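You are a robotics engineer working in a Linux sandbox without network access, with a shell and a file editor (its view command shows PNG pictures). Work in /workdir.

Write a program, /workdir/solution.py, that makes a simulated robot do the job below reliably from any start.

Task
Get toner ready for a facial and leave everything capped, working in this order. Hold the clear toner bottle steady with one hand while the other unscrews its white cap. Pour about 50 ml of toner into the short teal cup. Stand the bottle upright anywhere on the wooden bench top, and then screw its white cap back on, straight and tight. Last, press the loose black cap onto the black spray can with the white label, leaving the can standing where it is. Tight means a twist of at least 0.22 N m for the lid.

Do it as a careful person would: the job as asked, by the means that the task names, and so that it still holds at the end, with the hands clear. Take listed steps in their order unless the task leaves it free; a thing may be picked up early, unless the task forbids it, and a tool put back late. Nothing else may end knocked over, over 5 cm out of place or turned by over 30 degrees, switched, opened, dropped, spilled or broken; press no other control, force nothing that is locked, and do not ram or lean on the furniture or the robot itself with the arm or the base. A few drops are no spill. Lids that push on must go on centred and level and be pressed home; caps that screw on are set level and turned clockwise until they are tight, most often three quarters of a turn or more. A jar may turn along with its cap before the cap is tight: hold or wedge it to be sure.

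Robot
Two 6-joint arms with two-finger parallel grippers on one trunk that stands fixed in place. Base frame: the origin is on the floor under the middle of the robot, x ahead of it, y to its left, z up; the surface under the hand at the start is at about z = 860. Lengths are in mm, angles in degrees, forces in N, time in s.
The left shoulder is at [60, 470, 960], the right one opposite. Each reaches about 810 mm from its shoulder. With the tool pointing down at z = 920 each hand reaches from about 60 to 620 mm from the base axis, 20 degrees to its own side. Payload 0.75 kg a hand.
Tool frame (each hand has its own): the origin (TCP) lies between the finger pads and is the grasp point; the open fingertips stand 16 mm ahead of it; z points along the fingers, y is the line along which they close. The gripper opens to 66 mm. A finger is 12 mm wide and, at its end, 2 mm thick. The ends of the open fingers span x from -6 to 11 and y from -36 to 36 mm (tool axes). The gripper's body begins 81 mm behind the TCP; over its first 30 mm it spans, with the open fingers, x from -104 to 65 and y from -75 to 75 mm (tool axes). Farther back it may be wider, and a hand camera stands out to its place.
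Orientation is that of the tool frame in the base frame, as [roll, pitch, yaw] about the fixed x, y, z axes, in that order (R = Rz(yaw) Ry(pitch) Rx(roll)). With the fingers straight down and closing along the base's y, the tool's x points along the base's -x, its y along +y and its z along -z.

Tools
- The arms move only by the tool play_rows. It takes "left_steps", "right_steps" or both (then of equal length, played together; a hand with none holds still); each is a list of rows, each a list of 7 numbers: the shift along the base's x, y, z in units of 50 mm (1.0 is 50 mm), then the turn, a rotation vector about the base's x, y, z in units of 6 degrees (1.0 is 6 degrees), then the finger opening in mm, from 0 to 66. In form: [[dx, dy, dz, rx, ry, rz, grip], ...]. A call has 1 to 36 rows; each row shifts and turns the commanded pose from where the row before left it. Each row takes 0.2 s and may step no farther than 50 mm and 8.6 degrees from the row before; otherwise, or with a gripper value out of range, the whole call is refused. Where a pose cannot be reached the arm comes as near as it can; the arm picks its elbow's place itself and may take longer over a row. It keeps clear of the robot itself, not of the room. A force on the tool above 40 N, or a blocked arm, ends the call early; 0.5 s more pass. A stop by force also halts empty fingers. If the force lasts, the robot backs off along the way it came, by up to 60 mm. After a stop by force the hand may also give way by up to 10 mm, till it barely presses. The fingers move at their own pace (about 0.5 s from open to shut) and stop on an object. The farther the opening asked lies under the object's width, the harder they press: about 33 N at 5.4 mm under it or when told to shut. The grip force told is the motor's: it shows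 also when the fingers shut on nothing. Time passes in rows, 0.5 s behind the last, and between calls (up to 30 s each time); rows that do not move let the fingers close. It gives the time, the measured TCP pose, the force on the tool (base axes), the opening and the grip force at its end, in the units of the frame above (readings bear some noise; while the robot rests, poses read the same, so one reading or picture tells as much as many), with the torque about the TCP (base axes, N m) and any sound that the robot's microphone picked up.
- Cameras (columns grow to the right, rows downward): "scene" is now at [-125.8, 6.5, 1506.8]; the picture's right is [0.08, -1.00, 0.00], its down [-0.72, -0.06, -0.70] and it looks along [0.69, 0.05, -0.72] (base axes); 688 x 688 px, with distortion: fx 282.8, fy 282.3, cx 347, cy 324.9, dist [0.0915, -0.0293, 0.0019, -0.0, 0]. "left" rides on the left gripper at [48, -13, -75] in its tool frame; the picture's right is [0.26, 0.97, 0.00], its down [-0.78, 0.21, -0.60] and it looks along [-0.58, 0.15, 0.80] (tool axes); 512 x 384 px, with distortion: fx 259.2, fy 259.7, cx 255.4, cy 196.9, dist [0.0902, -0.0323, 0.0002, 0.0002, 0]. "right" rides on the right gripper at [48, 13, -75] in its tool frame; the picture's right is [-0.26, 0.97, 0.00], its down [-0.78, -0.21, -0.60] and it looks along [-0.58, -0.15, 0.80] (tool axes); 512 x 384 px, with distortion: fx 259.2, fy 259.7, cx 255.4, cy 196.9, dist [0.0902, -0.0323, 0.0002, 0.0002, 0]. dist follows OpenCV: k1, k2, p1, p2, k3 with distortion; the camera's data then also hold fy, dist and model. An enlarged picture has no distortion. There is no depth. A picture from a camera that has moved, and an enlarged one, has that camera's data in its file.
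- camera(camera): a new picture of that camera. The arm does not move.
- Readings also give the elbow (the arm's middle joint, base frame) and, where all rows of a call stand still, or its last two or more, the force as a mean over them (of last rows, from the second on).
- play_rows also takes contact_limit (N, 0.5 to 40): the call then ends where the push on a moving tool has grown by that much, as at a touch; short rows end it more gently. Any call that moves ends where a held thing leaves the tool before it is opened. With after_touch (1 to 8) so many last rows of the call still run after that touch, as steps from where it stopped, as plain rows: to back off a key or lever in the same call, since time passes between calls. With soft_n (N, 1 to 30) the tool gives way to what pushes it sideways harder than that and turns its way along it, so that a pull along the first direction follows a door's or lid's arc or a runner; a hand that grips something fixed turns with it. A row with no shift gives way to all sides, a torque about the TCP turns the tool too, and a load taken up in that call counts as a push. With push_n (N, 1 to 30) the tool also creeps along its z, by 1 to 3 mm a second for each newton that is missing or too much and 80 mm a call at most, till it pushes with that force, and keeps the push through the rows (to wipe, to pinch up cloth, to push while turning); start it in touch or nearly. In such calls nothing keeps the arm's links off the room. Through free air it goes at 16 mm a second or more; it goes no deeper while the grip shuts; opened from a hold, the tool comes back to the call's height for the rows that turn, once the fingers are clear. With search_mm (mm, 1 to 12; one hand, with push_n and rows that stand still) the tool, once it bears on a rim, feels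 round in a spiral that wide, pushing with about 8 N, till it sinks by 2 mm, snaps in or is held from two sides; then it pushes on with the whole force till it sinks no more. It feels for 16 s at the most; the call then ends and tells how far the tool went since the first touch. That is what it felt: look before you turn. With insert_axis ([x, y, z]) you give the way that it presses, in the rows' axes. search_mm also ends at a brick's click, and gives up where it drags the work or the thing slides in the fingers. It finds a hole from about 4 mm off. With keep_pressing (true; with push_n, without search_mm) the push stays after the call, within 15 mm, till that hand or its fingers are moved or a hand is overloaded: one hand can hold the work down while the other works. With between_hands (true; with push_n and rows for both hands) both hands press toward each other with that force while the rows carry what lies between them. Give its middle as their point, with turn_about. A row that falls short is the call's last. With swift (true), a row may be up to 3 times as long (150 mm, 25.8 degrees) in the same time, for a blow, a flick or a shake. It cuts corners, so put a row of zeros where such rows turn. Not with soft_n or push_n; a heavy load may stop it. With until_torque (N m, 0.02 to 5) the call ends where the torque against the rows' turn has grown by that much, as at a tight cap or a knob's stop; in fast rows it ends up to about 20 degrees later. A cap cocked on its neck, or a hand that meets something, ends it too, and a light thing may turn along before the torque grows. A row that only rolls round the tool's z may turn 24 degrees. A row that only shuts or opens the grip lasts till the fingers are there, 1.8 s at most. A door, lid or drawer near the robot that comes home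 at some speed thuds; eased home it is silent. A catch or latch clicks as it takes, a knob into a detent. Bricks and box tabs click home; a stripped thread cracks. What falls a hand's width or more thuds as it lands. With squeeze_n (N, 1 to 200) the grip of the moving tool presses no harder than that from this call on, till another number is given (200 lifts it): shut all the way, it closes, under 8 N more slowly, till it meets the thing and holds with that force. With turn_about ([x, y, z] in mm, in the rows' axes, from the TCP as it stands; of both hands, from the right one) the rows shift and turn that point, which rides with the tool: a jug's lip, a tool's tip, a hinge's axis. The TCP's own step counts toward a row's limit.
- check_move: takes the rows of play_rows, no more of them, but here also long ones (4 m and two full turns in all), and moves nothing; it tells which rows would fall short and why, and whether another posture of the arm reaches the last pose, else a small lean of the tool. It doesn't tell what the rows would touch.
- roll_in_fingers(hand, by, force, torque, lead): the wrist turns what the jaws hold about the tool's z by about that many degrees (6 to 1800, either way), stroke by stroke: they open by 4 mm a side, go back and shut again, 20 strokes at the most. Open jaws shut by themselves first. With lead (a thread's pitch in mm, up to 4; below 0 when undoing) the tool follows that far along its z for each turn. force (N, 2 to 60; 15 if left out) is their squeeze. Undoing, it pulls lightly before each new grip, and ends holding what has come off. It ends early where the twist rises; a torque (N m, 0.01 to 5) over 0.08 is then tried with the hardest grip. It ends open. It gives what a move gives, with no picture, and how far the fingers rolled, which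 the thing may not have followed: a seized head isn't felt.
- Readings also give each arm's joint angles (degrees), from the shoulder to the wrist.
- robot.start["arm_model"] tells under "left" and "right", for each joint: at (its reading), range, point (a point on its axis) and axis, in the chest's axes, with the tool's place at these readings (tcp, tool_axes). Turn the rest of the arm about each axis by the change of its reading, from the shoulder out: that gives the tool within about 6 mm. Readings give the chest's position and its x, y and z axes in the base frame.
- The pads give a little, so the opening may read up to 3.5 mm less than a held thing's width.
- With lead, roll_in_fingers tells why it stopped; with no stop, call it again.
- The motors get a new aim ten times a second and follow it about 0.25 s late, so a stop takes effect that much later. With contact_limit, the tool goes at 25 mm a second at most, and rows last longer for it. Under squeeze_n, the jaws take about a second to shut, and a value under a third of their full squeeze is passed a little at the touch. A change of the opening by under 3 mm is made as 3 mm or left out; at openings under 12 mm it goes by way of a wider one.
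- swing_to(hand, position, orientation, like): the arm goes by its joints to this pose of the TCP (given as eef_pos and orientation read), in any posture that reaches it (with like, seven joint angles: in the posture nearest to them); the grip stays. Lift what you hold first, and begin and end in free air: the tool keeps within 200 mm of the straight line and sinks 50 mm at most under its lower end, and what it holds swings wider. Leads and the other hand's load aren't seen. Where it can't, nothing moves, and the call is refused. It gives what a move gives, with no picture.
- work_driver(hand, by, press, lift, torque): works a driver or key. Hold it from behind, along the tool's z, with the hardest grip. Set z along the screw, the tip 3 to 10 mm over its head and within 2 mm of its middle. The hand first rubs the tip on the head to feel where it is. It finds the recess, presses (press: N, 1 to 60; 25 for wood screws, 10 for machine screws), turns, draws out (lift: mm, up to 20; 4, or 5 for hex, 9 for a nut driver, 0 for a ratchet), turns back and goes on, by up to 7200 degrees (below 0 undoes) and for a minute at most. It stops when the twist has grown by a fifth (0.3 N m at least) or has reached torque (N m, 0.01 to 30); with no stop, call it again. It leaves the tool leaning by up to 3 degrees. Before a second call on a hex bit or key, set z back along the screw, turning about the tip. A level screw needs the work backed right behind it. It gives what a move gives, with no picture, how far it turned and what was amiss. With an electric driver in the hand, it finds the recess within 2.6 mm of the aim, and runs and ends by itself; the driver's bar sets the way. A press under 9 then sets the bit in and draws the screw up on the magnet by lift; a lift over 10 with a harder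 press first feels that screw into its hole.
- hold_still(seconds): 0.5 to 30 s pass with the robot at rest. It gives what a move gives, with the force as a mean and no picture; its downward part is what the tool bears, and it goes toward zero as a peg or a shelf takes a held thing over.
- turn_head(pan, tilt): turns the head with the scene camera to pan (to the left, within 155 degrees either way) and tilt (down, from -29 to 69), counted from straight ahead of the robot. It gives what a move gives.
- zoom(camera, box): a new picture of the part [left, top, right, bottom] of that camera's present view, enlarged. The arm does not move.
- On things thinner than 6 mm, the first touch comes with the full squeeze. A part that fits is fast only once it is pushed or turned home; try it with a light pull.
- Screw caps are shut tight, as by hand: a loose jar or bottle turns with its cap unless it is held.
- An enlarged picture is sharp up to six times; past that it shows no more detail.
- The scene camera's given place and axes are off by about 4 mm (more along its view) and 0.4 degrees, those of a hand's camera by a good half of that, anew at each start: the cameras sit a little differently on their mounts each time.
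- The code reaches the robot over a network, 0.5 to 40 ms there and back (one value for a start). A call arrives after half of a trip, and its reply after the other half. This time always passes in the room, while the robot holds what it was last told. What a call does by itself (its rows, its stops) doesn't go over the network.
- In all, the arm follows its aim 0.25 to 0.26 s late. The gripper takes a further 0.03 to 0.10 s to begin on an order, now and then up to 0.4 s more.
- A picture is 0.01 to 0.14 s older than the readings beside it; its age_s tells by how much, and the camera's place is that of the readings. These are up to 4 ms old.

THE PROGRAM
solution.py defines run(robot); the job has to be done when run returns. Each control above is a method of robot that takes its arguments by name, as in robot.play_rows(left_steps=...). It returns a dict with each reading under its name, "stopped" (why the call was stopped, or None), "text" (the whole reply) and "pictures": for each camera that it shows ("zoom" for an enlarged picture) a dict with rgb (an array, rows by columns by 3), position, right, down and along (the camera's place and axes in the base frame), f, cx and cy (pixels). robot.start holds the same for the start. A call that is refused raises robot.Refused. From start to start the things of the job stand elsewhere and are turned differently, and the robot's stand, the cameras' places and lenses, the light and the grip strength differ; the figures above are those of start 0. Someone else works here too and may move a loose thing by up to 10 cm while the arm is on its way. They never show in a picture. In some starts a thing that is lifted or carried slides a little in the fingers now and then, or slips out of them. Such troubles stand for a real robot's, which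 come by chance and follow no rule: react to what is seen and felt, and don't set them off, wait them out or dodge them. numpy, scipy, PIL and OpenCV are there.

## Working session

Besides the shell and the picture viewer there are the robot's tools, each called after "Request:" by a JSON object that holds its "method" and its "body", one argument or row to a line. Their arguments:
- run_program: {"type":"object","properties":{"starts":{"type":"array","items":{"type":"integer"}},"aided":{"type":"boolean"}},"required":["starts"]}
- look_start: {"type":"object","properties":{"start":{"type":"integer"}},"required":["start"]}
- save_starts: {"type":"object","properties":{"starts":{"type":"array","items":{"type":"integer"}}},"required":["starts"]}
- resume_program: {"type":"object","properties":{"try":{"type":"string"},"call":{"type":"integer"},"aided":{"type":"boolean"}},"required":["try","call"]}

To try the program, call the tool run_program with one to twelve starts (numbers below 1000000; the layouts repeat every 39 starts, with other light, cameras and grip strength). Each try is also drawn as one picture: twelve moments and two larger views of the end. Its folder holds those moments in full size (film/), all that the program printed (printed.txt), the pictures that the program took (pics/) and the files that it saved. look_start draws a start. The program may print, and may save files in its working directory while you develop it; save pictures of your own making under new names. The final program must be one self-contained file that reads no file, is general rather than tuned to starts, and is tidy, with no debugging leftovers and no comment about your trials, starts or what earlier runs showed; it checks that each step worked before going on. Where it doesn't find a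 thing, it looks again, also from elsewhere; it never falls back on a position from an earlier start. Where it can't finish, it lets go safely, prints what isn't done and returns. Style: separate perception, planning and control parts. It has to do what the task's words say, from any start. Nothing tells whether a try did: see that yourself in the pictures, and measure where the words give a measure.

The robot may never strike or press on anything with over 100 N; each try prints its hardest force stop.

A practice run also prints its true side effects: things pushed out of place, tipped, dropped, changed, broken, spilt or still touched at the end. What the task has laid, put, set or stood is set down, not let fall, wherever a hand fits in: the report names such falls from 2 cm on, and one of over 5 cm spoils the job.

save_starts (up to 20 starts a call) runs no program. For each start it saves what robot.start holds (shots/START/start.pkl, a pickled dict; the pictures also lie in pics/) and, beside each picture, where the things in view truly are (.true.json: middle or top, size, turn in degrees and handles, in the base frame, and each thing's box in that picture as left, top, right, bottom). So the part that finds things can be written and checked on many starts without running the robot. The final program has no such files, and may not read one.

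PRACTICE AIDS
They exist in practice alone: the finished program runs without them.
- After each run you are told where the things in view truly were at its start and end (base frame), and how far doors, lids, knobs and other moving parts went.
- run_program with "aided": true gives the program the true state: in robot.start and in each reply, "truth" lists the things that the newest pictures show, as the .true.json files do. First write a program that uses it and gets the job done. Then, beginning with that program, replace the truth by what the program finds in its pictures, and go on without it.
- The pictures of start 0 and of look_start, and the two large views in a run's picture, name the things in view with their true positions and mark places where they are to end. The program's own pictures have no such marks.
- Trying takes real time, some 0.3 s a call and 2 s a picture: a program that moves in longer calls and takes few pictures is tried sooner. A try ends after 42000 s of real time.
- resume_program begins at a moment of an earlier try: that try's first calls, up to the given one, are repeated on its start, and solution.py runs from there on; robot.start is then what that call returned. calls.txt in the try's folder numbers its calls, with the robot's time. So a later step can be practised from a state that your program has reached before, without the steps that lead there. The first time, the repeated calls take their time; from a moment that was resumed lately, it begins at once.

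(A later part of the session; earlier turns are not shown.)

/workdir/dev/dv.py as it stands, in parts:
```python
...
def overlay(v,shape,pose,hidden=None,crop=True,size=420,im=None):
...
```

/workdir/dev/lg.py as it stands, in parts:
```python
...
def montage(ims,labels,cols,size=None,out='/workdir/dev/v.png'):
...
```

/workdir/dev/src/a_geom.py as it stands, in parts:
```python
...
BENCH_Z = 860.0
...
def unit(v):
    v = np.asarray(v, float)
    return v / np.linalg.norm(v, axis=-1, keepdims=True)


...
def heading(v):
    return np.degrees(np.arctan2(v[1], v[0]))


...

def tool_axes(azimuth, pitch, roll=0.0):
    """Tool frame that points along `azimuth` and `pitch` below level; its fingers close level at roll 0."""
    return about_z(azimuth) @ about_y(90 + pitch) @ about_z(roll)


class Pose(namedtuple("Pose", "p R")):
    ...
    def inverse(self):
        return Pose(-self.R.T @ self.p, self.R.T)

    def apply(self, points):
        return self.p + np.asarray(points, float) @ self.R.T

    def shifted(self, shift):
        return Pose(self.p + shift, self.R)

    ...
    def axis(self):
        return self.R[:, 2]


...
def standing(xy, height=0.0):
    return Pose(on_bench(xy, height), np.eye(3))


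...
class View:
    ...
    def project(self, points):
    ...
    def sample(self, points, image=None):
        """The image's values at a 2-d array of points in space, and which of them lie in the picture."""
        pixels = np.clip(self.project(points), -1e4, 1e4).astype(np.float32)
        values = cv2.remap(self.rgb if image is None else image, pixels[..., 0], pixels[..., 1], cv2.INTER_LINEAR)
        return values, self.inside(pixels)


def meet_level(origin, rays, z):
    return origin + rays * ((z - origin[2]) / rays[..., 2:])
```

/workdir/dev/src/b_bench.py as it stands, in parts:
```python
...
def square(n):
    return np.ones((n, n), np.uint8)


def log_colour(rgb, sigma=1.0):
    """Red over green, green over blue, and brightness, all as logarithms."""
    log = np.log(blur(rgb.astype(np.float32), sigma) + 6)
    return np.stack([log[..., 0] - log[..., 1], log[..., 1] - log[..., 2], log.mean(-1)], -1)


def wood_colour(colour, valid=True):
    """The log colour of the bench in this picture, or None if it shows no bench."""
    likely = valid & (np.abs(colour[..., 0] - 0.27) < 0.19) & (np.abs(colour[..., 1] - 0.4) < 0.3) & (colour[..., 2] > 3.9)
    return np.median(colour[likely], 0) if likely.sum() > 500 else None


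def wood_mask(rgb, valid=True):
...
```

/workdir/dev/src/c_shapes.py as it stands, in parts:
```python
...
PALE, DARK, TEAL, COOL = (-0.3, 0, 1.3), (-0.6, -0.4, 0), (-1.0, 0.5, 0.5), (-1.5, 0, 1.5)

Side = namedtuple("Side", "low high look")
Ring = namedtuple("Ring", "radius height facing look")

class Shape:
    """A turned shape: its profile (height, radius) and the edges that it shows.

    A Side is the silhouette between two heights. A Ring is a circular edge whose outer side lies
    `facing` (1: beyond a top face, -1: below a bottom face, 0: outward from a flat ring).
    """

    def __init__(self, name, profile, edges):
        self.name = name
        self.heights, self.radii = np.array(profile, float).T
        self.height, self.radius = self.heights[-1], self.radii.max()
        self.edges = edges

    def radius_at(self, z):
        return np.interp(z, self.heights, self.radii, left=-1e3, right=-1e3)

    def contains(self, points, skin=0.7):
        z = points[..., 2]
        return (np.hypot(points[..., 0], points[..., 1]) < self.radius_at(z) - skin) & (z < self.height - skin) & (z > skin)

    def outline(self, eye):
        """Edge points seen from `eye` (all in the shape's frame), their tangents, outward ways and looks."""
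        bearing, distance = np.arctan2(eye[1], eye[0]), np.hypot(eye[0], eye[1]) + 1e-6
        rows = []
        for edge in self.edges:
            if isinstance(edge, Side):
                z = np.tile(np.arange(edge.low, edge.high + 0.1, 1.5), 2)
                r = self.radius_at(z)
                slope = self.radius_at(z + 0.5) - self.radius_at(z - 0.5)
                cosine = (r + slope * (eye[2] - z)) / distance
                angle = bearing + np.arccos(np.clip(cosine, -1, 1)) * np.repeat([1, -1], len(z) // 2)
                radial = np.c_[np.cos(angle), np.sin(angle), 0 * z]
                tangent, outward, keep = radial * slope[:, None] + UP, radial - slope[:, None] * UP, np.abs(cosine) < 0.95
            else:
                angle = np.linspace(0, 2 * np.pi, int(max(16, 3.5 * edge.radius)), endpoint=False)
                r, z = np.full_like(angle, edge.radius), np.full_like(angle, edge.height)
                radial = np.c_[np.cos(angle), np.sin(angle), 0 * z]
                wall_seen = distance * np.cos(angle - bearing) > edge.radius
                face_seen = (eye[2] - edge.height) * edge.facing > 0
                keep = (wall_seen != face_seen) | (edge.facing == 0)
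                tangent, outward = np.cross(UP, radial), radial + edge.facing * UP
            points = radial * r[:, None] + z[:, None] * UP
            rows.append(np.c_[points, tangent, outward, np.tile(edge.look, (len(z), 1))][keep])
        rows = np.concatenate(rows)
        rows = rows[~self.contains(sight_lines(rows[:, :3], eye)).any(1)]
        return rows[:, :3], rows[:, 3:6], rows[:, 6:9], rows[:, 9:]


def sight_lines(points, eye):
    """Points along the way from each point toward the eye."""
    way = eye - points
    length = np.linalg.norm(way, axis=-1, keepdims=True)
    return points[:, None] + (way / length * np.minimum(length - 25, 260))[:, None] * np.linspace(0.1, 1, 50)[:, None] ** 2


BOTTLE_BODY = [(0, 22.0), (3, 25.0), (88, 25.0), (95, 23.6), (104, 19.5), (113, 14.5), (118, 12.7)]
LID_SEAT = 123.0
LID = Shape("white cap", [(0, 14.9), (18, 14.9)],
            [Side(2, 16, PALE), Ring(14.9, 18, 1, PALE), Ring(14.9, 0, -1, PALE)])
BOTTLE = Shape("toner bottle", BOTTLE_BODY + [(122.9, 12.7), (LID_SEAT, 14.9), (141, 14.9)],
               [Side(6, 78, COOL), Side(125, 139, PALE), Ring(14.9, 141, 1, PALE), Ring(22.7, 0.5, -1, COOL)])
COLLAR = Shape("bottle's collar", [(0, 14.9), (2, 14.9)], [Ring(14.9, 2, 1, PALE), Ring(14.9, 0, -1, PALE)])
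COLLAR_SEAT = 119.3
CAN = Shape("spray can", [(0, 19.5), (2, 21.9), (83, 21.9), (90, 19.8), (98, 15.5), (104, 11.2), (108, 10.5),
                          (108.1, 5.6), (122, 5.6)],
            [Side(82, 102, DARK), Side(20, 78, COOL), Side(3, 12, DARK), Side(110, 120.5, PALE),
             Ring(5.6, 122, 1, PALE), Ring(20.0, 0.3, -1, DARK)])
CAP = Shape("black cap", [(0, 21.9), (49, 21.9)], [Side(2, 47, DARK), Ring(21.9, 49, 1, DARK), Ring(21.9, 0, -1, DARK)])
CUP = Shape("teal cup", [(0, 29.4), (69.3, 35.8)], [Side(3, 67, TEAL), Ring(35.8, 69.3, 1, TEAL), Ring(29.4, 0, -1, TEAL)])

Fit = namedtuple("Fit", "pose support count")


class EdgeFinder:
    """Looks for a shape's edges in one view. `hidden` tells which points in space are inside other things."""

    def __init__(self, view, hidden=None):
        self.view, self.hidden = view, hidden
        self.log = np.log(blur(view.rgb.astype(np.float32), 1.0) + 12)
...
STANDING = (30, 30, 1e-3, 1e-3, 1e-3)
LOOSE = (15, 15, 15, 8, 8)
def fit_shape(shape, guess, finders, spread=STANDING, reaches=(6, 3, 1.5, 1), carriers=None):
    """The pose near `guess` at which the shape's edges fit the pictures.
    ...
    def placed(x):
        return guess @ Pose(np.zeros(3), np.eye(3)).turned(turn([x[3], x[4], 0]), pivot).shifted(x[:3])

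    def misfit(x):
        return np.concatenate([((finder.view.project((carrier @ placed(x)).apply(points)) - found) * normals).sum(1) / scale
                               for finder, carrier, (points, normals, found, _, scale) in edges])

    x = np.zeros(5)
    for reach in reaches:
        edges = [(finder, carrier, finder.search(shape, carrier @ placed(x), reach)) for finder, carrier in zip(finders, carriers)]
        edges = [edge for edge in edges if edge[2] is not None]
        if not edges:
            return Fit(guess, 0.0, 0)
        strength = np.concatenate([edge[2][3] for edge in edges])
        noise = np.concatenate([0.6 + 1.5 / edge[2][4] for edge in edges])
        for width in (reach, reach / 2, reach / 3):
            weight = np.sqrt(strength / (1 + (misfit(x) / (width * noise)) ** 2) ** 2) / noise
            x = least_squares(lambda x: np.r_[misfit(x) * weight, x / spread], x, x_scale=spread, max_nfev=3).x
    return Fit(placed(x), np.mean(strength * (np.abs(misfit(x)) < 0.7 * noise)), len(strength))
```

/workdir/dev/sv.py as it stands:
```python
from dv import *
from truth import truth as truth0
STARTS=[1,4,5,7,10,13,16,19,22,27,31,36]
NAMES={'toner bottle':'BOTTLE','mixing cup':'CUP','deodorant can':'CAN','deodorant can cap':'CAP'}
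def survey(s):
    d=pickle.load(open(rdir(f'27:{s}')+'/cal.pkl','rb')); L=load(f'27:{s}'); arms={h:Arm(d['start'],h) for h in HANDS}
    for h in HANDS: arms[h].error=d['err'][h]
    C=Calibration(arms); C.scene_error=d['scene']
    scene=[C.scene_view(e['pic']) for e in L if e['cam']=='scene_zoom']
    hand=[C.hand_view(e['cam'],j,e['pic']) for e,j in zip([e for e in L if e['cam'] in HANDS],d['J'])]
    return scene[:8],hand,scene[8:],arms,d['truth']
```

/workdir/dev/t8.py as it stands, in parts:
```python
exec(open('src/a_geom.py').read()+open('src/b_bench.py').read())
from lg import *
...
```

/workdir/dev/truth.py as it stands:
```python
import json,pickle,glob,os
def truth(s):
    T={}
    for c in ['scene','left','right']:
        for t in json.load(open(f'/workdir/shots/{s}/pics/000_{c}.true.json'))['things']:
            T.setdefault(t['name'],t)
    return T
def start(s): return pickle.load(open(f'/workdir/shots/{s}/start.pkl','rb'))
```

View /workdir/dev/v.png

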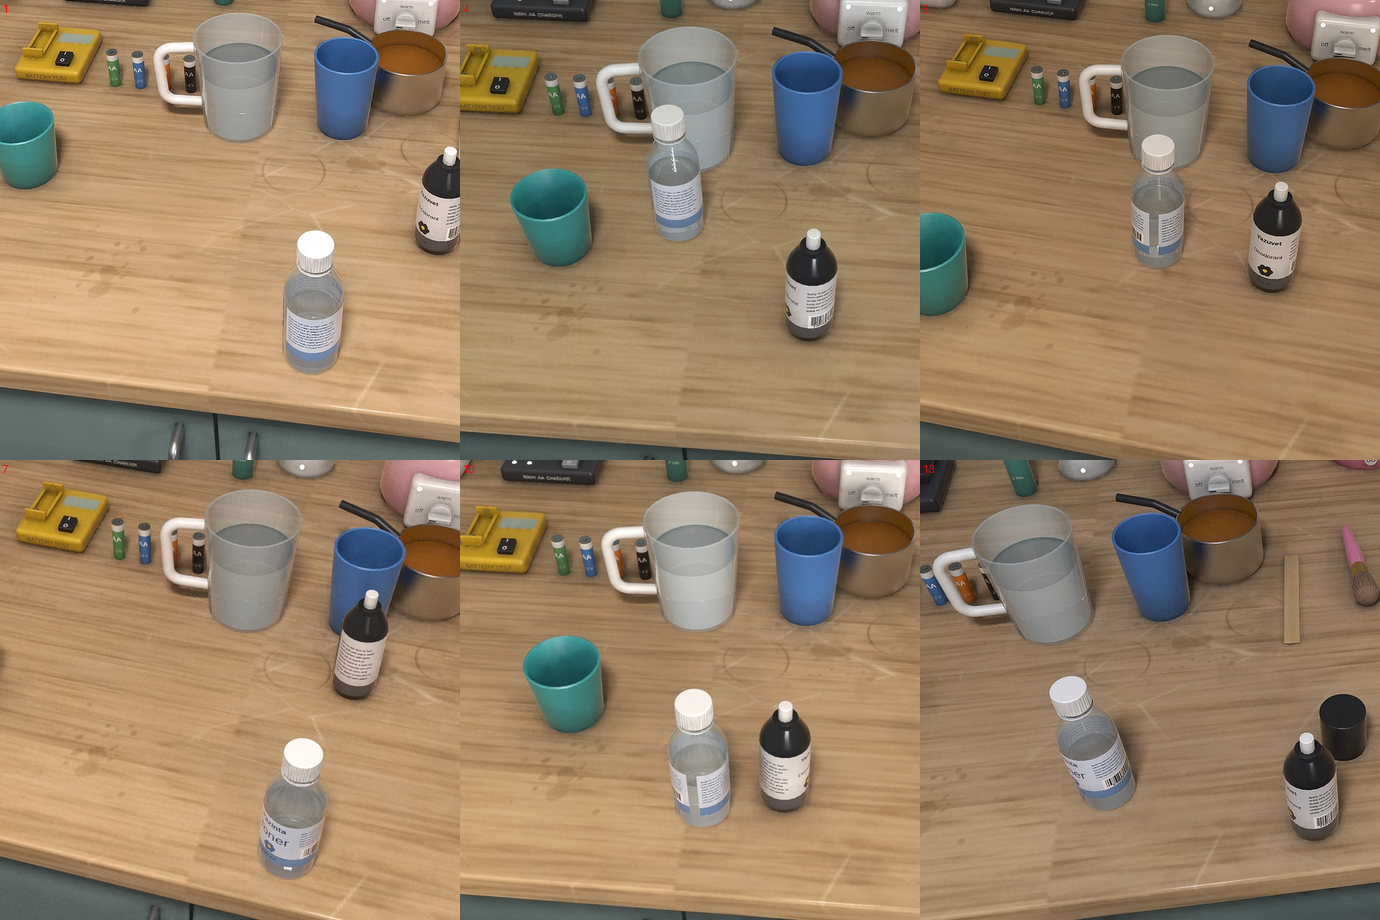

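```bash
cd /workdir/dev; python3 - <<'EOF'
s=open('src/c_shapes.py').read()
s=s.replace('''Side = namedtuple("Side", "low high look")
''','''# Log colours of surfaces, counted from that of the bench.
WHITE, CLEAR, BLACK, GREEN_BLUE = (-0.16, -0.26, 0.28), (-0.19, -0.26, -0.05), (-0.1, -0.2, -1.1), (-0.79, -0.21, -0.4)

Band = namedtuple("Band", "low high colour")
Side = namedtuple("Side", "low high look")
''')
s=s.replace('''"""A turned shape: its profile (height, radius) and the edges that it shows.
''','''"""A turned shape: its profile (height, radius), its bands of colour and the edges that it shows.
''')
s=s.replace('''    def __init__(self, name, profile, edges):''','''    def __init__(self, name, profile, bands, edges):''')
s=s.replace('''        self.edges = edges

''','''        self.bands, self.edges = bands, edges
        self.skin = self.wall(np.linspace(0, self.height, 2 + int(self.height / 12)), np.arange(0, 360, 30))

''')
s=s.replace('''    def outline(self, eye):''','''    def wall(self, heights, bearings):
        z, angle = (a.ravel() for a in np.meshgrid(heights, np.radians(bearings)))
        return np.c_[self.radius_at(z) * np.cos(angle), self.radius_at(z) * np.sin(angle), z]

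    def distance(self, points):
        """Roughly how far points (in the shape's frame) lie outside it."""
        z = points[..., 2]
        radius = np.interp(z, self.heights, self.radii)
        return box_distance(np.stack([np.hypot(points[..., 0], points[..., 1]) - radius, np.maximum(-z, z - self.height)], -1))

    def outline(self, eye):''')
s=s.replace('''    def contains(self, points, skin=0.7):
        z = points[..., 2]
        return (np.hypot(points[..., 0], points[..., 1]) < self.radius_at(z) - skin) & (z < self.height - skin) & (z > skin)

''','')
s=s.replace("rows = rows[~self.contains(sight_lines(rows[:, :3], eye)).any(1)]","rows = rows[self.distance(sight_lines(rows[:, :3], eye)).min(1) > -0.7]")
s=s.replace('''    def radius_at(self, z):
        return np.interp(z, self.heights, self.radii, left=-1e3, right=-1e3)''','''    def radius_at(self, z):
        return np.interp(z, self.heights, self.radii)''')
s=s.replace("radius = np.interp(z, self.heights, self.radii)\n        return box_distance(np.stack([np.hypot(points[..., 0], points[..., 1]) - radius,","return box_distance(np.stack([np.hypot(points[..., 0], points[..., 1]) - self.radius_at(z),\n                                     ")
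i=s.index('BOTTLE_BODY = '); j=s.index('Fit = namedtuple')
s=s[:i]+'''BOTTLE_BODY = [(0, 22.0), (3, 25.0), (88, 25.0), (95, 23.6), (104, 19.5), (113, 14.5), (118, 12.7)]
BOTTLE_BANDS = [Band(4, 14, CLEAR), Band(35, 65, WHITE), Band(88, 110, CLEAR)]
BOTTLE_EDGES = [Side(6, 78, COOL), Ring(22.7, 0.5, -1, COOL)]
COLLAR_SEAT, LID_SEAT, MOUTH = 119.3, 123.0, 138.0
COLLAR_EDGES = [Ring(14.9, COLLAR_SEAT + 2, 1, PALE), Ring(14.9, COLLAR_SEAT, -1, PALE)]

BOTTLE = Shape("toner bottle", BOTTLE_BODY + [(LID_SEAT - 0.1, 12.7), (LID_SEAT, 14.9), (141, 14.9)],
               BOTTLE_BANDS + [Band(126, 140, WHITE)], BOTTLE_EDGES + [Side(125, 139, PALE), Ring(14.9, 141, 1, PALE)])
OPEN_BOTTLE = Shape("open bottle", BOTTLE_BODY + [(121, 11.0), (MOUTH, 11.0)], BOTTLE_BANDS, BOTTLE_EDGES + COLLAR_EDGES)
COLLAR = Shape("bottle's collar", [(0, 14.9), (2, 14.9)], [], [Ring(14.9, 2, 1, PALE), Ring(14.9, 0, -1, PALE)])
LID = Shape("white cap", [(0, 14.9), (18, 14.9)], [Band(3, 17, WHITE)],
            [Side(2, 16, PALE), Ring(14.9, 18, 1, PALE), Ring(14.9, 0, -1, PALE)])
CAN = Shape("spray can", [(0, 19.5), (2, 21.9), (83, 21.9), (90, 19.8), (98, 15.5), (104, 11.2), (108, 10.5),
                          (108.1, 5.6), (122, 5.6)],
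            [Band(25, 70, WHITE), Band(86, 102, BLACK), Band(112, 121, WHITE)],
            [Side(82, 102, DARK), Side(20, 78, COOL), Side(3, 12, DARK), Side(110, 120.5, PALE),
             Ring(5.6, 122, 1, PALE), Ring(20.0, 0.3, -1, DARK)])
CAP = Shape("black cap", [(0, 21.9), (49, 21.9)], [Band(5, 22, BLACK), Band(28, 48, BLACK)],
            [Side(2, 47, DARK), Ring(21.9, 49, 1, DARK), Ring(21.9, 0, -1, DARK)])
CUP = Shape("teal cup", [(0, 29.4), (69.3, 35.8)], [Band(6, 30, GREEN_BLUE), Band(40, 66, GREEN_BLUE)],
            [Side(3, 67, TEAL), Ring(35.8, 69.3, 1, TEAL), Ring(29.4, 0, -1, TEAL)])

'''+s[j:]
open('src/c_shapes.py','w').write(s)
s=open('src/a_geom.py').read()
s=s.replace('''def tool_axes(''','''def box_distance(excess):
    """Signed distance from a box, given how far a point exceeds it along each axis."""
    return np.linalg.norm(np.maximum(excess, 0), axis=-1) + np.minimum(excess.max(-1), 0)


def tool_axes(''')
open('src/a_geom.py','w').write(s)
EOF
cat > src/d_find.py <<'EOF'
def colour_match(shape, view, colour, attitude, places):
    """For each place, how well the picture's colours suit the shape standing or lying there."""
    eye = attitude.shifted(places.mean(0)).inverse().apply(view.pose.p)
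    rim, _, outward, _ = shape.outline(eye)
    beside = (rim + 5 * unit(outward))[::max(1, len(rim) // 24)]
    total = 0
    for band in shape.bands:
        likeness = np.exp(-0.5 * (((colour - band.colour) / [0.11, 0.16, 0.3]) ** 2).sum(-1)).astype(np.float32)
        face = shape.wall(np.linspace(band.low, band.high, 3), heading(eye) + np.array([-45, -15, 15, 45]))
        around = beside[np.abs(beside[:, 2] - np.clip(beside[:, 2], band.low, band.high)) < 12]
        for points, weight in ((face, 1.0), (around, -0.6)):
            if len(points):
                total = total + weight * view.sample(places[:, None] + attitude.apply(points), likeness)[0].mean(1)
    return total / len(shape.bands)


def search_shape(shape, view, centre, radius, hidden=None, attitudes=(standing((0, 0)),)):
    """The best fit of a shape on the bench within `radius` of `centre`, or None if it isn't seen there."""
    colour = log_colour(view.rgb)
    wood = wood_colour(colour)
    if wood is None:
        return None
    colour -= wood
    x, y = np.meshgrid(*[np.arange(-radius, radius + 1, 4.0)] * 2)
    places = np.c_[x.ravel() + centre[0], y.ravel() + centre[1], 0 * x.ravel()]
    peaks = []
    for attitude in attitudes:
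        match = colour_match(shape, view, colour, attitude, places).reshape(x.shape)
        for k in np.flatnonzero((match == ndimage.maximum_filter(match, 7)) & (match > 0.3)):
            peaks.append((match.flat[k], attitude, places[k]))
    finder, best, best_worth = EdgeFinder(view, hidden), None, 0.0
    for _, attitude, place in sorted(peaks, key=lambda peak: -peak[0])[:6]:
        spread = STANDING if abs(attitude.axis[2]) > 0.9 else LOOSE
        fit = fit_shape(shape, attitude.shifted(place), [finder], spread, reaches=(8, 4, 2, 1))
        if fit.support > 0.55 and fit.share > 0.45:
            match = colour_match(shape, view, colour, fit.pose, np.zeros((1, 3)))[0]
            if match > 0.35 and match * fit.support > best_worth:
                best, best_worth = fit, match * fit.support
    return best


class Clutter:
    """Where things of unknown shape may be: the space that no view has seen through to bare wood."""

    CORNER, CELL, CELLS = np.array([200.0, -440.0, BENCH_Z + 5]), 8.0, (72, 145, 20)

    def __init__(self, views):
        self.points = self.CORNER + self.CELL * np.moveaxis(np.indices(self.CELLS), 0, -1)
        flat = self.points.reshape(self.CELLS[0], -1, 3)
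        solid = np.ones(flat.shape[:2], bool)
        for view in views:
            wood, inside = view.sample(flat, cv2.erode(wood_mask(view.rgb).astype(np.uint8), square(3)) * np.uint8(255))
            rays = unit(flat - view.pose.p)
            solid &= ~((wood > 200) & inside & (rays[..., 2] < -0.35) & (rays @ view.pose.axis > 0.5))
        self.solid = solid.reshape(self.CELLS)
        self.front = self.points[np.argmax(self.solid[:, :, 0].mean(1) < 0.5), 0, 0, 0]
        self.solid[self.points[..., 0] < self.front + 30] = False
        self.field = None

    def settle(self, known):
        """Takes out the known things (shape: pose) and what rests on nothing, and measures distances."""
        for shape, pose in known.items():
            self.solid[np.linalg.norm((self.points - pose.p)[..., :2], axis=-1) < shape.radius + 16] = False
        labels, _ = ndimage.label(self.solid)
        ground = cv2.morphologyEx(self.solid[:, :, 0].astype(np.uint8), cv2.MORPH_OPEN, square(2)) > 0
        self.solid &= np.isin(labels, labels[:, :, 0][ground])
        self.field = self.CELL * ndimage.distance_transform_edt(np.pad(~self.solid, ((0, 0), (0, 0), (0, 14)), constant_values=True))

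    def distance(self, points):
        cells = (points.reshape(-1, 3) - self.CORNER).T / self.CELL
        return ndimage.map_coordinates(self.field, cells, order=1, mode="nearest").reshape(points.shape[:-1])


def cup_inner_radius(height):
    return 27.0 + 0.095 * (height - CUP_FLOOR)


def cup_volume(level):
    """Millilitres in the cup at a level above the bench."""
    low, high = cup_inner_radius(CUP_FLOOR), cup_inner_radius(level)
    return max(0.0, np.pi * (level - CUP_FLOOR) * (low * low + low * high + high * high) / 3000)


def far_wall(cup, eye, levels):
    """Points on the cup's inner wall across from the eye, a row for each level, and which show over the rim."""
    eye = cup.inverse().apply(eye)
    z, angle = np.meshgrid(levels, np.radians(heading(-eye) + np.linspace(-50, 50, 41)), indexing="ij")
    points = np.stack([cup_inner_radius(z) * np.cos(angle), cup_inner_radius(z) * np.sin(angle), z], -1)
    at_rim = meet_level(eye, points - eye, CUP.height)
    return cup.apply(points), np.hypot(at_rim[..., 0], at_rim[..., 1]) < cup_inner_radius(CUP.height) - 1.2


def read_level(view, cup):
    """The level at which the teal inner wall gives way to grey liquid, and the contrast of that edge."""
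    levels = np.arange(0, 62, 0.1)
    points, shown = far_wall(cup, view.pose.p, levels)
    redness = view.sample(points, log_colour(view.rgb)[..., 0])[0]
    contrast = [np.median(step[ok]) if ok.sum() > 8 else 0.0 for step, ok in zip(redness[:-14] - redness[14:], shown)]
    best = int(np.argmax(contrast))
    return levels[best + 7], contrast[best]


EOF
python3 - <<'EOF'
s=open('/workdir/dev/src/c_shapes.py').read()
s=s.replace('Fit = namedtuple("Fit", "pose support count")','CUP_FLOOR = 4.5\n\n# support: the part of the visible outline that has an edge; share: the part of the outline that is visible\nFit = namedtuple("Fit", "pose support share")')
s=s.replace("return Fit(guess, 0.0, 0)","return Fit(guess, 0.0, 0.0)")
s=s.replace('''    return Fit(placed(x), np.mean(strength * (np.abs(misfit(x)) < 0.7 * noise)), len(strength))''','''    whole = sum(len(shape.outline((carrier @ placed(x)).inverse().apply(finder.view.pose.p))[0]) for finder, carrier, _ in edges)
    return Fit(placed(x), np.mean(strength * (np.abs(misfit(x)) < 0.7 * noise)), len(strength) / whole)''')
open('/workdir/dev/src/c_shapes.py','w').write(s)
EOF
cat > t24.py <<'EOF'
from sv import *
import time
ims=[]
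for s in STARTS:
    m,hand,post,arms,T=survey(s); t=time.time(); known={}; out=[]
    for n,k in NAMES.items():
        S=globals()[k]; c=np.array(T[n]['centre']); fits=[search_shape(S,v,(x,y),140) for v,(x,y) in zip(m,[(x,y) for x in (340,560) for y in (-260,0,260,480)])]
        fits=[f for f in fits if f]; out.append(k+' '+' '.join('%.0f/%.2f/%.2f'%(np.linalg.norm((f.pose.p-c)[:2]),f.support,f.share) for f in fits))
        known[S]=max(fits,key=lambda f:f.support*f.share).pose if fits else standing(c)
    t1=time.time(); C=Clutter(m+hand+post); C.settle(known); print(s,' | '.join(out),'t %.1f %.1f'%(t1-t,time.time()-t1),C.front)
    H=(C.solid*np.arange(1,21)).max(-1)*8; im=cv2.applyColorMap((H*1.59).astype(np.uint8),cv2.COLORMAP_TURBO)[::-1,::-1,::-1]; im=cv2.resize(im,None,fx=3,fy=3,interpolation=0)
    for S,P in known.items(): u=(P.p-C.CORNER)/8*3; cv2.circle(im,(int(im.shape[1]-u[1]),int(im.shape[0]-u[0])),int(S.radius*3/8),(255,255,255),1)
    ims.append(im)
montage(ims,STARTS,3)
EOF
python3 t24.py
```

```text
1 BOTTLE 4/0.88/1.00 | CUP 7/0.98/0.96 7/0.98/1.00 | CAN 6/0.96/1.00 | CAP 5/1.00/0.51 t 6.0 1.3 272.0
4 BOTTLE 3/0.89/1.00 | CUP 4/0.97/0.98 4/0.96/1.00 | CAN 1/0.90/1.00 | CAP 1/1.00/1.00 t 6.2 1.3 232.0
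5 BOTTLE 7/0.98/0.72 7/0.98/0.70 7/0.97/1.00 | CUP 8/0.99/1.00 | CAN 6/0.95/0.93 6/0.95/1.00 | CAP 6/1.00/1.00 t 6.7 1.4 232.0
7 BOTTLE 5/1.00/1.00 | CUP 7/0.98/1.00 7/0.98/1.00 7/0.98/1.00 | CAN 4/0.88/1.00 | CAP 5/1.00/0.47 t 6.2 1.4 232.0
10 BOTTLE 3/1.00/1.00 16/0.62/0.55 | CUP 5/0.99/1.00 5/0.99/1.00 | CAN 3/0.90/1.00 | CAP 3/0.80/1.00 t 6.8 1.4 232.0
13 BOTTLE 2/0.96/1.00 | CUP 2/0.97/0.49 2/0.99/0.64 2/0.98/1.00 | CAN 3/0.87/1.00 | CAP  t 6.2 1.5 224.0
16 BOTTLE 4/1.00/0.92 16/0.59/1.00 | CUP 5/0.97/1.00 5/0.97/1.00 | CAN 4/0.92/1.00 | CAP  t 6.2 1.3 224.0
19 BOTTLE 1/0.99/1.00 | CUP 4/0.97/0.79 3/0.97/1.00 | CAN 0/0.84/1.00 | CAP 1/0.80/1.00 t 5.6 1.2 224.0
22 BOTTLE 3/0.91/1.00 | CUP 4/0.91/1.00 5/0.92/0.57 | CAN 4/0.96/0.91 4/0.95/1.00 | CAP  t 6.5 1.3 224.0
27 BOTTLE 4/1.00/1.00 14/0.60/1.00 | CUP 3/0.97/1.00 | CAN 5/0.92/0.69 5/0.95/1.00 | CAP 5/0.85/1.00 t 6.1 1.4 224.0
31 BOTTLE 4/0.97/0.72 4/0.93/1.00 | CUP 3/1.00/1.00 | CAN 5/0.94/1.00 | CAP  t 5.9 1.2 224.0
36 BOTTLE 2/0.99/1.00 | CUP 3/0.99/0.68 2/0.99/1.00 2/0.99/1.00 | CAN 3/0.96/0.96 3/0.96/1.00 | CAP  t 6.2 1.4 232.0
```

View /workdir/dev/v.png

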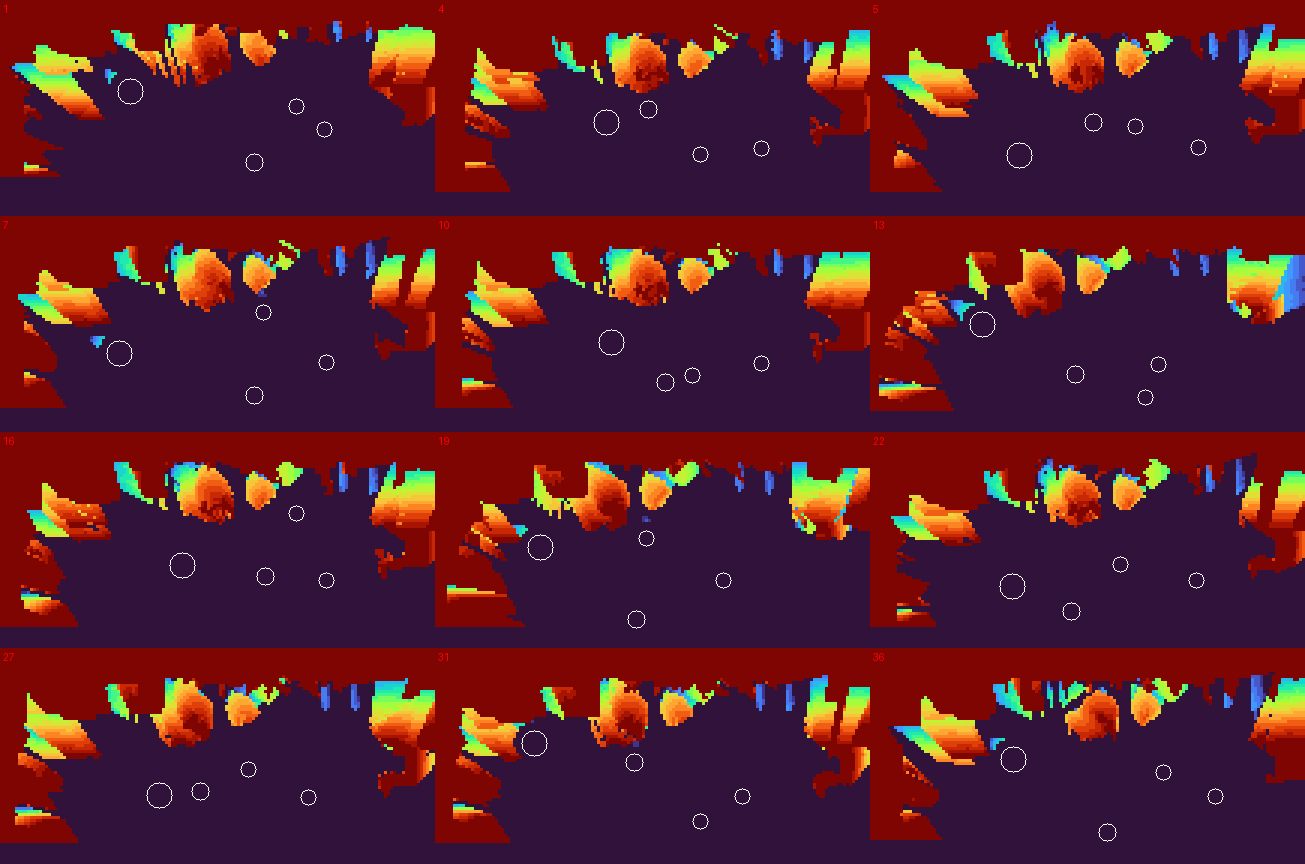

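```bash
cd /workdir/dev; cat > t25.py <<'EOF'
from sv import *
ims=[]
for s in [13,16,22,31,36,10]:
    m,hand,post,arms,T=survey(s); c=np.array(T['deodorant can cap']['centre']); v=min(m,key=lambda v:np.abs(v.project(c)-v.size/2).max())
    f=fit_shape(CAP,standing(c),[EdgeFinder(v)],reaches=(8,4,2,1)); col=log_colour(v.rgb); col-=wood_colour(col)
    print(s,v.project(c),f.pose.p-c,f.support,f.share,colour_match(CAP,v,col,f.pose,np.zeros((1,3)))); ims.append(overlay(v,CAP,f.pose,size=300))
montage(ims,range(9),6)
EOF
python3 t25.py
```

```text
13 [450.1  232.49] [ -0.46  -2.12 -24.  ] 0.8002367618579219 1.0 [0.59]
16 [134.4  564.49] [  0.37  -3.53 -24.  ] 0.8840579710144928 1.0 [0.6]
22 [127.3  198.37] [ -0.76   1.11 -24.  ] 1.0 1.0 [0.61]
31 [585.01 265.62] [ -3.3   -3.75 -24.  ] 0.8695652173913043 1.0 [0.51]
36 [206.9  231.21] [  4.45   1.48 -24.  ] 0.8478260869565217 1.0 [0.57]
10 [171.59 570.88] [  1.88  -1.59 -24.  ] 0.8405797101449275 1.0 [0.67]
```

```bash
cd /workdir/dev; cat > t25.py <<'EOF'
from sv import *
for s in [13,16,22,31,36]:
    m,hand,post,arms,T=survey(s); c=np.array(T['deodorant can cap']['centre']); v=min(m,key=lambda v:np.abs(v.project(c)-v.size/2).max())
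    col=log_colour(v.rgb); col-=wood_colour(col); x,y=np.meshgrid(*[np.arange(-20,21,4.)]*2); pl=np.c_[x.ravel()+c[0],y.ravel()+c[1],0*x.ravel()]
    mt=colour_match(CAP,v,col,standing((0,0)),pl); k=mt.argmax(); f=fit_shape(CAP,standing(pl[k]),[EdgeFinder(v)],reaches=(8,4,2,1)); print(s,pl[k]-c,mt[k],f.pose.p-c,f.support,f.share, search_shape(CAP,v,c,40))
EOF
python3 t25.py | cut -c1-150
```

```text
13 [  16.   -4. -884.] 0.6368337 [ -0.42  -2.13 -24.  ] 0.7712052801380986 1.0 Fit(pose=Pose(p=array([379.58, -52.13, 860.  ]), R=array([[ 1.,  0., -0
       [ 0.,  1., -0.],
       [ 0.,  0.,  1.]])), support=np.float64(0.7712052801380986), share=1.0)
16 [   4.   -4. -884.] 0.6327897 [  0.37  -3.53 -24.  ] 0.8768115942028986 1.0 Fit(pose=Pose(p=array([ 380.37, -153.53,  860.  ]), R=array([[ 1.,  0.,
       [ 0.,  1.,  0.],
       [ 0., -0.,  1.]])), support=np.float64(0.8768115942028986), share=1.0)
22 [  16.   -4. -884.] 0.6273119 [  9.45  -2.17 -24.  ] 0.5005339631711803 1.0 None
31 [  20.   -8. -884.] 0.57282436 [  8.75  -6.26 -24.  ] 0.48413425712769725 1.0 None
36 [  20.   -4. -884.] 0.5907656 [ 13.89  -2.62 -24.  ] 0.5077290097296526 1.0 None
```

```bash
cd /workdir/dev; python3 - <<'EOF'
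s=open('src/d_find.py').read()
s=s.replace('''        around = beside''','''        if band.high > shape.height - 4 and eye[2] > shape.height:
            face = np.r_[face, shape.wall([shape.height], np.arange(0, 360, 45)) * [0.7, 0.7, 1]]
        around = beside''')
s=s.replace("reaches=(8, 4, 2, 1)","reaches=(12, 6, 3, 1.5, 1)").replace("fit.support > 0.55","fit.support > 0.64")
open('src/d_find.py','w').write(s)
s=open('src/c_shapes.py').read()
s=s.replace('''WHITE, CLEAR, BLACK, GREEN_BLUE = (-0.16, -0.26, 0.28), (-0.19, -0.26, -0.05), (-0.1, -0.2, -1.1), (-0.79, -0.21, -0.4)''','''WHITE, CLEAR, GREEN_BLUE = (-0.16, -0.26, 0.28), (-0.19, -0.26, -0.05), (-0.79, -0.21, -0.4)
GLOSSY_BLACK, MATT_BLACK = (-0.17, -0.28, -1.1), (-0.07, -0.15, -1.1)''').replace("Band(86, 102, BLACK)","Band(86, 102, GLOSSY_BLACK)").replace("[Band(5, 22, BLACK), Band(28, 48, BLACK)]","[Band(4, 22, MATT_BLACK), Band(28, 48, MATT_BLACK)]")
open('src/c_shapes.py','w').write(s)
EOF
python3 t24.py
```

```text
1 BOTTLE 4/0.89/1.00 | CUP 7/0.98/0.96 7/0.98/1.00 | CAN 6/0.96/1.00 | CAP 5/0.97/1.00 5/1.00/0.51 5/1.00/1.00 t 6.8 1.6 272.0
4 BOTTLE 3/0.89/1.00 | CUP 4/0.97/0.98 4/0.96/1.00 | CAN 1/0.90/1.00 | CAP 1/1.00/1.00 t 7.3 1.4 232.0
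5 BOTTLE 7/0.98/0.72 7/0.98/0.70 7/0.98/1.00 | CUP 8/0.99/1.00 | CAN 6/0.95/0.93 6/0.95/1.00 | CAP 6/1.00/1.00 t 6.9 1.3 232.0
7 BOTTLE 5/1.00/1.00 | CUP 7/0.98/1.00 7/0.98/1.00 7/0.98/1.00 | CAN 4/0.88/1.00 | CAP 5/0.99/1.00 5/1.00/0.47 t 6.4 1.5 232.0
10 BOTTLE 3/1.00/1.00 | CUP 5/0.99/1.00 5/0.99/1.00 | CAN 3/0.90/1.00 | CAP 3/0.81/1.00 3/1.00/0.47 t 6.4 1.4 232.0
13 BOTTLE 2/0.96/1.00 | CUP 2/0.96/0.49 2/0.99/0.64 2/0.98/1.00 | CAN 3/0.87/1.00 | CAP 2/0.75/1.00 t 6.1 1.3 224.0
16 BOTTLE 4/1.00/0.92 16/0.64/1.00 | CUP 5/0.97/1.00 5/0.97/1.00 | CAN 4/0.92/1.00 | CAP 4/0.84/1.00 t 6.4 1.3 224.0
19 BOTTLE 1/1.00/1.00 | CUP 4/0.97/0.79 3/0.97/1.00 | CAN 0/0.85/1.00 | CAP 1/0.80/1.00 t 5.9 1.4 224.0
22 BOTTLE 4/0.93/1.00 | CUP  | CAN 4/0.96/0.91 3/0.95/1.00 | CAP 1/1.00/1.00 t 6.6 1.4 224.0
27 BOTTLE 4/1.00/1.00 | CUP 3/0.97/1.00 | CAN 5/0.93/0.69 5/0.95/1.00 | CAP 5/0.85/1.00 t 5.7 1.1 224.0
31 BOTTLE 4/0.97/0.72 4/0.93/1.00 | CUP 3/1.00/1.00 | CAN 5/0.94/1.00 | CAP 5/0.87/1.00 t 5.4 1.2 224.0
36 BOTTLE 2/0.99/1.00 | CUP 3/0.99/0.68 2/0.99/1.00 2/0.99/1.00 | CAN 3/0.96/0.96 3/0.96/1.00 | CAP 5/0.85/1.00 t 6.0 1.4 232.0
```

```bash
cd /workdir/dev; python3 - <<'EOF'
s=open('src/d_find.py').read()
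s=s.replace('''        likeness = np.exp(-0.5 * (((colour - band.colour) / [0.11, 0.16, 0.3]) ** 2).sum(-1)).astype(np.float32)''','''        spread = np.array([0.08, 0.14, 0.25]) + 0.17 * np.abs(band.colour)
        likeness = np.exp(-0.5 * (((colour - band.colour) / spread) ** 2).sum(-1)).astype(np.float32)''')
open('src/d_find.py','w').write(s)
EOF
cat > t25.py <<'EOF'
from sv import *
def cm(S,v,P):
    col=log_colour(v.rgb); col-=wood_colour(col); return colour_match(S,v,col,P,np.zeros((1,3)))[0]
for s in STARTS:
    m,hand,post,arms,T=survey(s); out=[]
    for n,k in NAMES.items():
        S=globals()[k]; c=np.array(T[n]['centre']); o=[]
        for v,y in zip(post,(-130,130,390)):
            f=search_shape(S,v,(450,y),200)
            if f: o.append('%.0f/%.2f/%.2f'%(np.linalg.norm((f.pose.p-c)[:2]),f.support,cm(S,v,f.pose)))
        o.append('h:')
        for v in hand:
            if v.inside(v.project(np.array([c+[0,0,40],c-[0,0,40]])),30).all() and (c-v.pose.p)@v.pose.axis>0:
                f=search_shape(S,v,c+[30,-20,0],100); o.append('%.0f'%np.linalg.norm((f.pose.p-c)[:2]) if f else '-')
        out.append(k+' '+' '.join(o))
    print(s,' | '.join(out))
EOF
python3 t25.py
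```

```text
1 BOTTLE 4/0.86/0.76 4/0.87/0.75 h: 5 4 5 4 3 4 5 5 6 | CUP 7/0.99/0.67 h: - - 11 - 14 - | CAN 6/0.95/0.81 6/0.98/0.80 h: 6 - 6 - 5 - - 5 6 6 - | CAP 5/0.96/0.64 h: 6 - - 4 - 6 - - 5 -
4 BOTTLE 3/0.84/0.65 h: 2 3 3 3 - 2 3 - | CUP 5/1.00/0.67 5/1.00/0.65 h: - 4 - 6 - 5 6 - | CAN 1/0.89/0.81 1/0.89/0.80 h: 2 2 0 2 1 1 2 1 1 1 | CAP 1/1.00/0.70 h: - - - - - - - - - 2
5 BOTTLE 7/0.97/0.72 h: 6 6 7 7 8 6 - - 7 - | CUP 8/1.00/0.46 8/1.00/0.60 h: - - - - 6 - | CAN 6/0.95/0.82 6/0.95/0.82 h: 6 6 5 6 - 6 - 6 - 7 8 | CAP 6/1.00/0.69 h: - - - - - - - - - -
7 BOTTLE 5/1.00/0.76 5/0.99/0.74 h: 5 - 5 5 4 - 4 5 4 | CUP 7/0.99/0.62 h: - - - - - - | CAN 5/0.84/0.86 5/0.86/0.86 h: - 4 - 4 5 - - - 4 5 4 | CAP 5/0.95/0.62 h: - - - - - - - - - -
10 BOTTLE 4/1.00/0.70 h: 3 - 3 - 3 3 2 - 1 | CUP 6/1.00/0.67 6/1.00/0.66 h: - 5 - 6 - 5 - | CAN 3/0.89/0.82 3/0.89/0.81 h: 2 3 2 - 3 5 5 3 3 | CAP 3/0.80/0.70 h: 4 - - - 5 - - - - -
13 BOTTLE 2/0.96/0.79 14/0.66/0.51 h: - - - - 2 3 2 2 | CUP 2/0.98/0.69 h: 2 - 2 - 4 - | CAN 2/0.84/0.80 2/0.85/0.80 h: 1 - 1 - 5 - 4 4 | CAP 2/0.75/0.61 2/0.73/0.59 h: - - - - 3 - - - -
16 BOTTLE 4/0.98/0.79 4/0.99/0.79 h: 4 3 4 4 5 3 4 4 3 2 | CUP 5/0.99/0.58 5/0.98/0.59 h: - - - - 5 - 3 - | CAN 4/0.92/0.83 4/0.90/0.64 h: 4 - - 3 4 5 - 8 4 5 - | CAP 4/0.83/0.65 h: 4 - - - - - - - - -
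19 BOTTLE 1/1.00/0.74 1/1.00/0.75 h: - 2 - - 5 - - | CUP 4/0.98/0.67 h: 4 - 9 - 10 - | CAN 0/0.86/0.82 h: 0 0 1 0 - - 0 - | CAP 1/0.70/0.67 1/0.72/0.67 h: - - - - - - - - - -
22 BOTTLE 3/0.84/0.76 3/0.83/0.76 h: - 4 - - - 5 5 - | CUP 4/0.94/0.54 h: - - - - 10 - | CAN 3/0.95/0.80 3/0.95/0.80 h: - - 6 5 - 3 3 5 - 3 - | CAP 1/1.00/0.63 h: - - - - - - - - - -
27 BOTTLE 4/0.99/0.78 4/0.99/0.77 h: - 3 3 3 3 - - | CUP 3/0.97/0.58 3/0.98/0.57 h: - - - 2 - - - | CAN 5/0.95/0.83 5/0.95/0.84 h: - 3 - 5 4 5 - 7 - 5 - | CAP 5/0.79/0.65 h: 4 5 - - 6 - - - - -
31 BOTTLE 3/0.93/0.76 3/0.90/0.78 h: 4 4 5 1 - - 3 - | CUP 3/0.98/0.65 h: 3 - - - | CAN 5/0.93/0.79 5/0.93/0.78 h: 4 - 4 4 - 6 - 6 5 | CAP 5/0.86/0.59 h: - - - - - - - - - -
36 BOTTLE 2/0.98/0.72 h: - 2 3 - - 1 2 | CUP 3/1.00/0.65 3/1.00/0.65 h: - - - 7 - 8 - | CAN 3/0.95/0.80 4/0.95/0.81 h: 3 - 3 - 3 - - 3 3 3 2 | CAP 5/0.84/0.63 h: - - - - - - -
```

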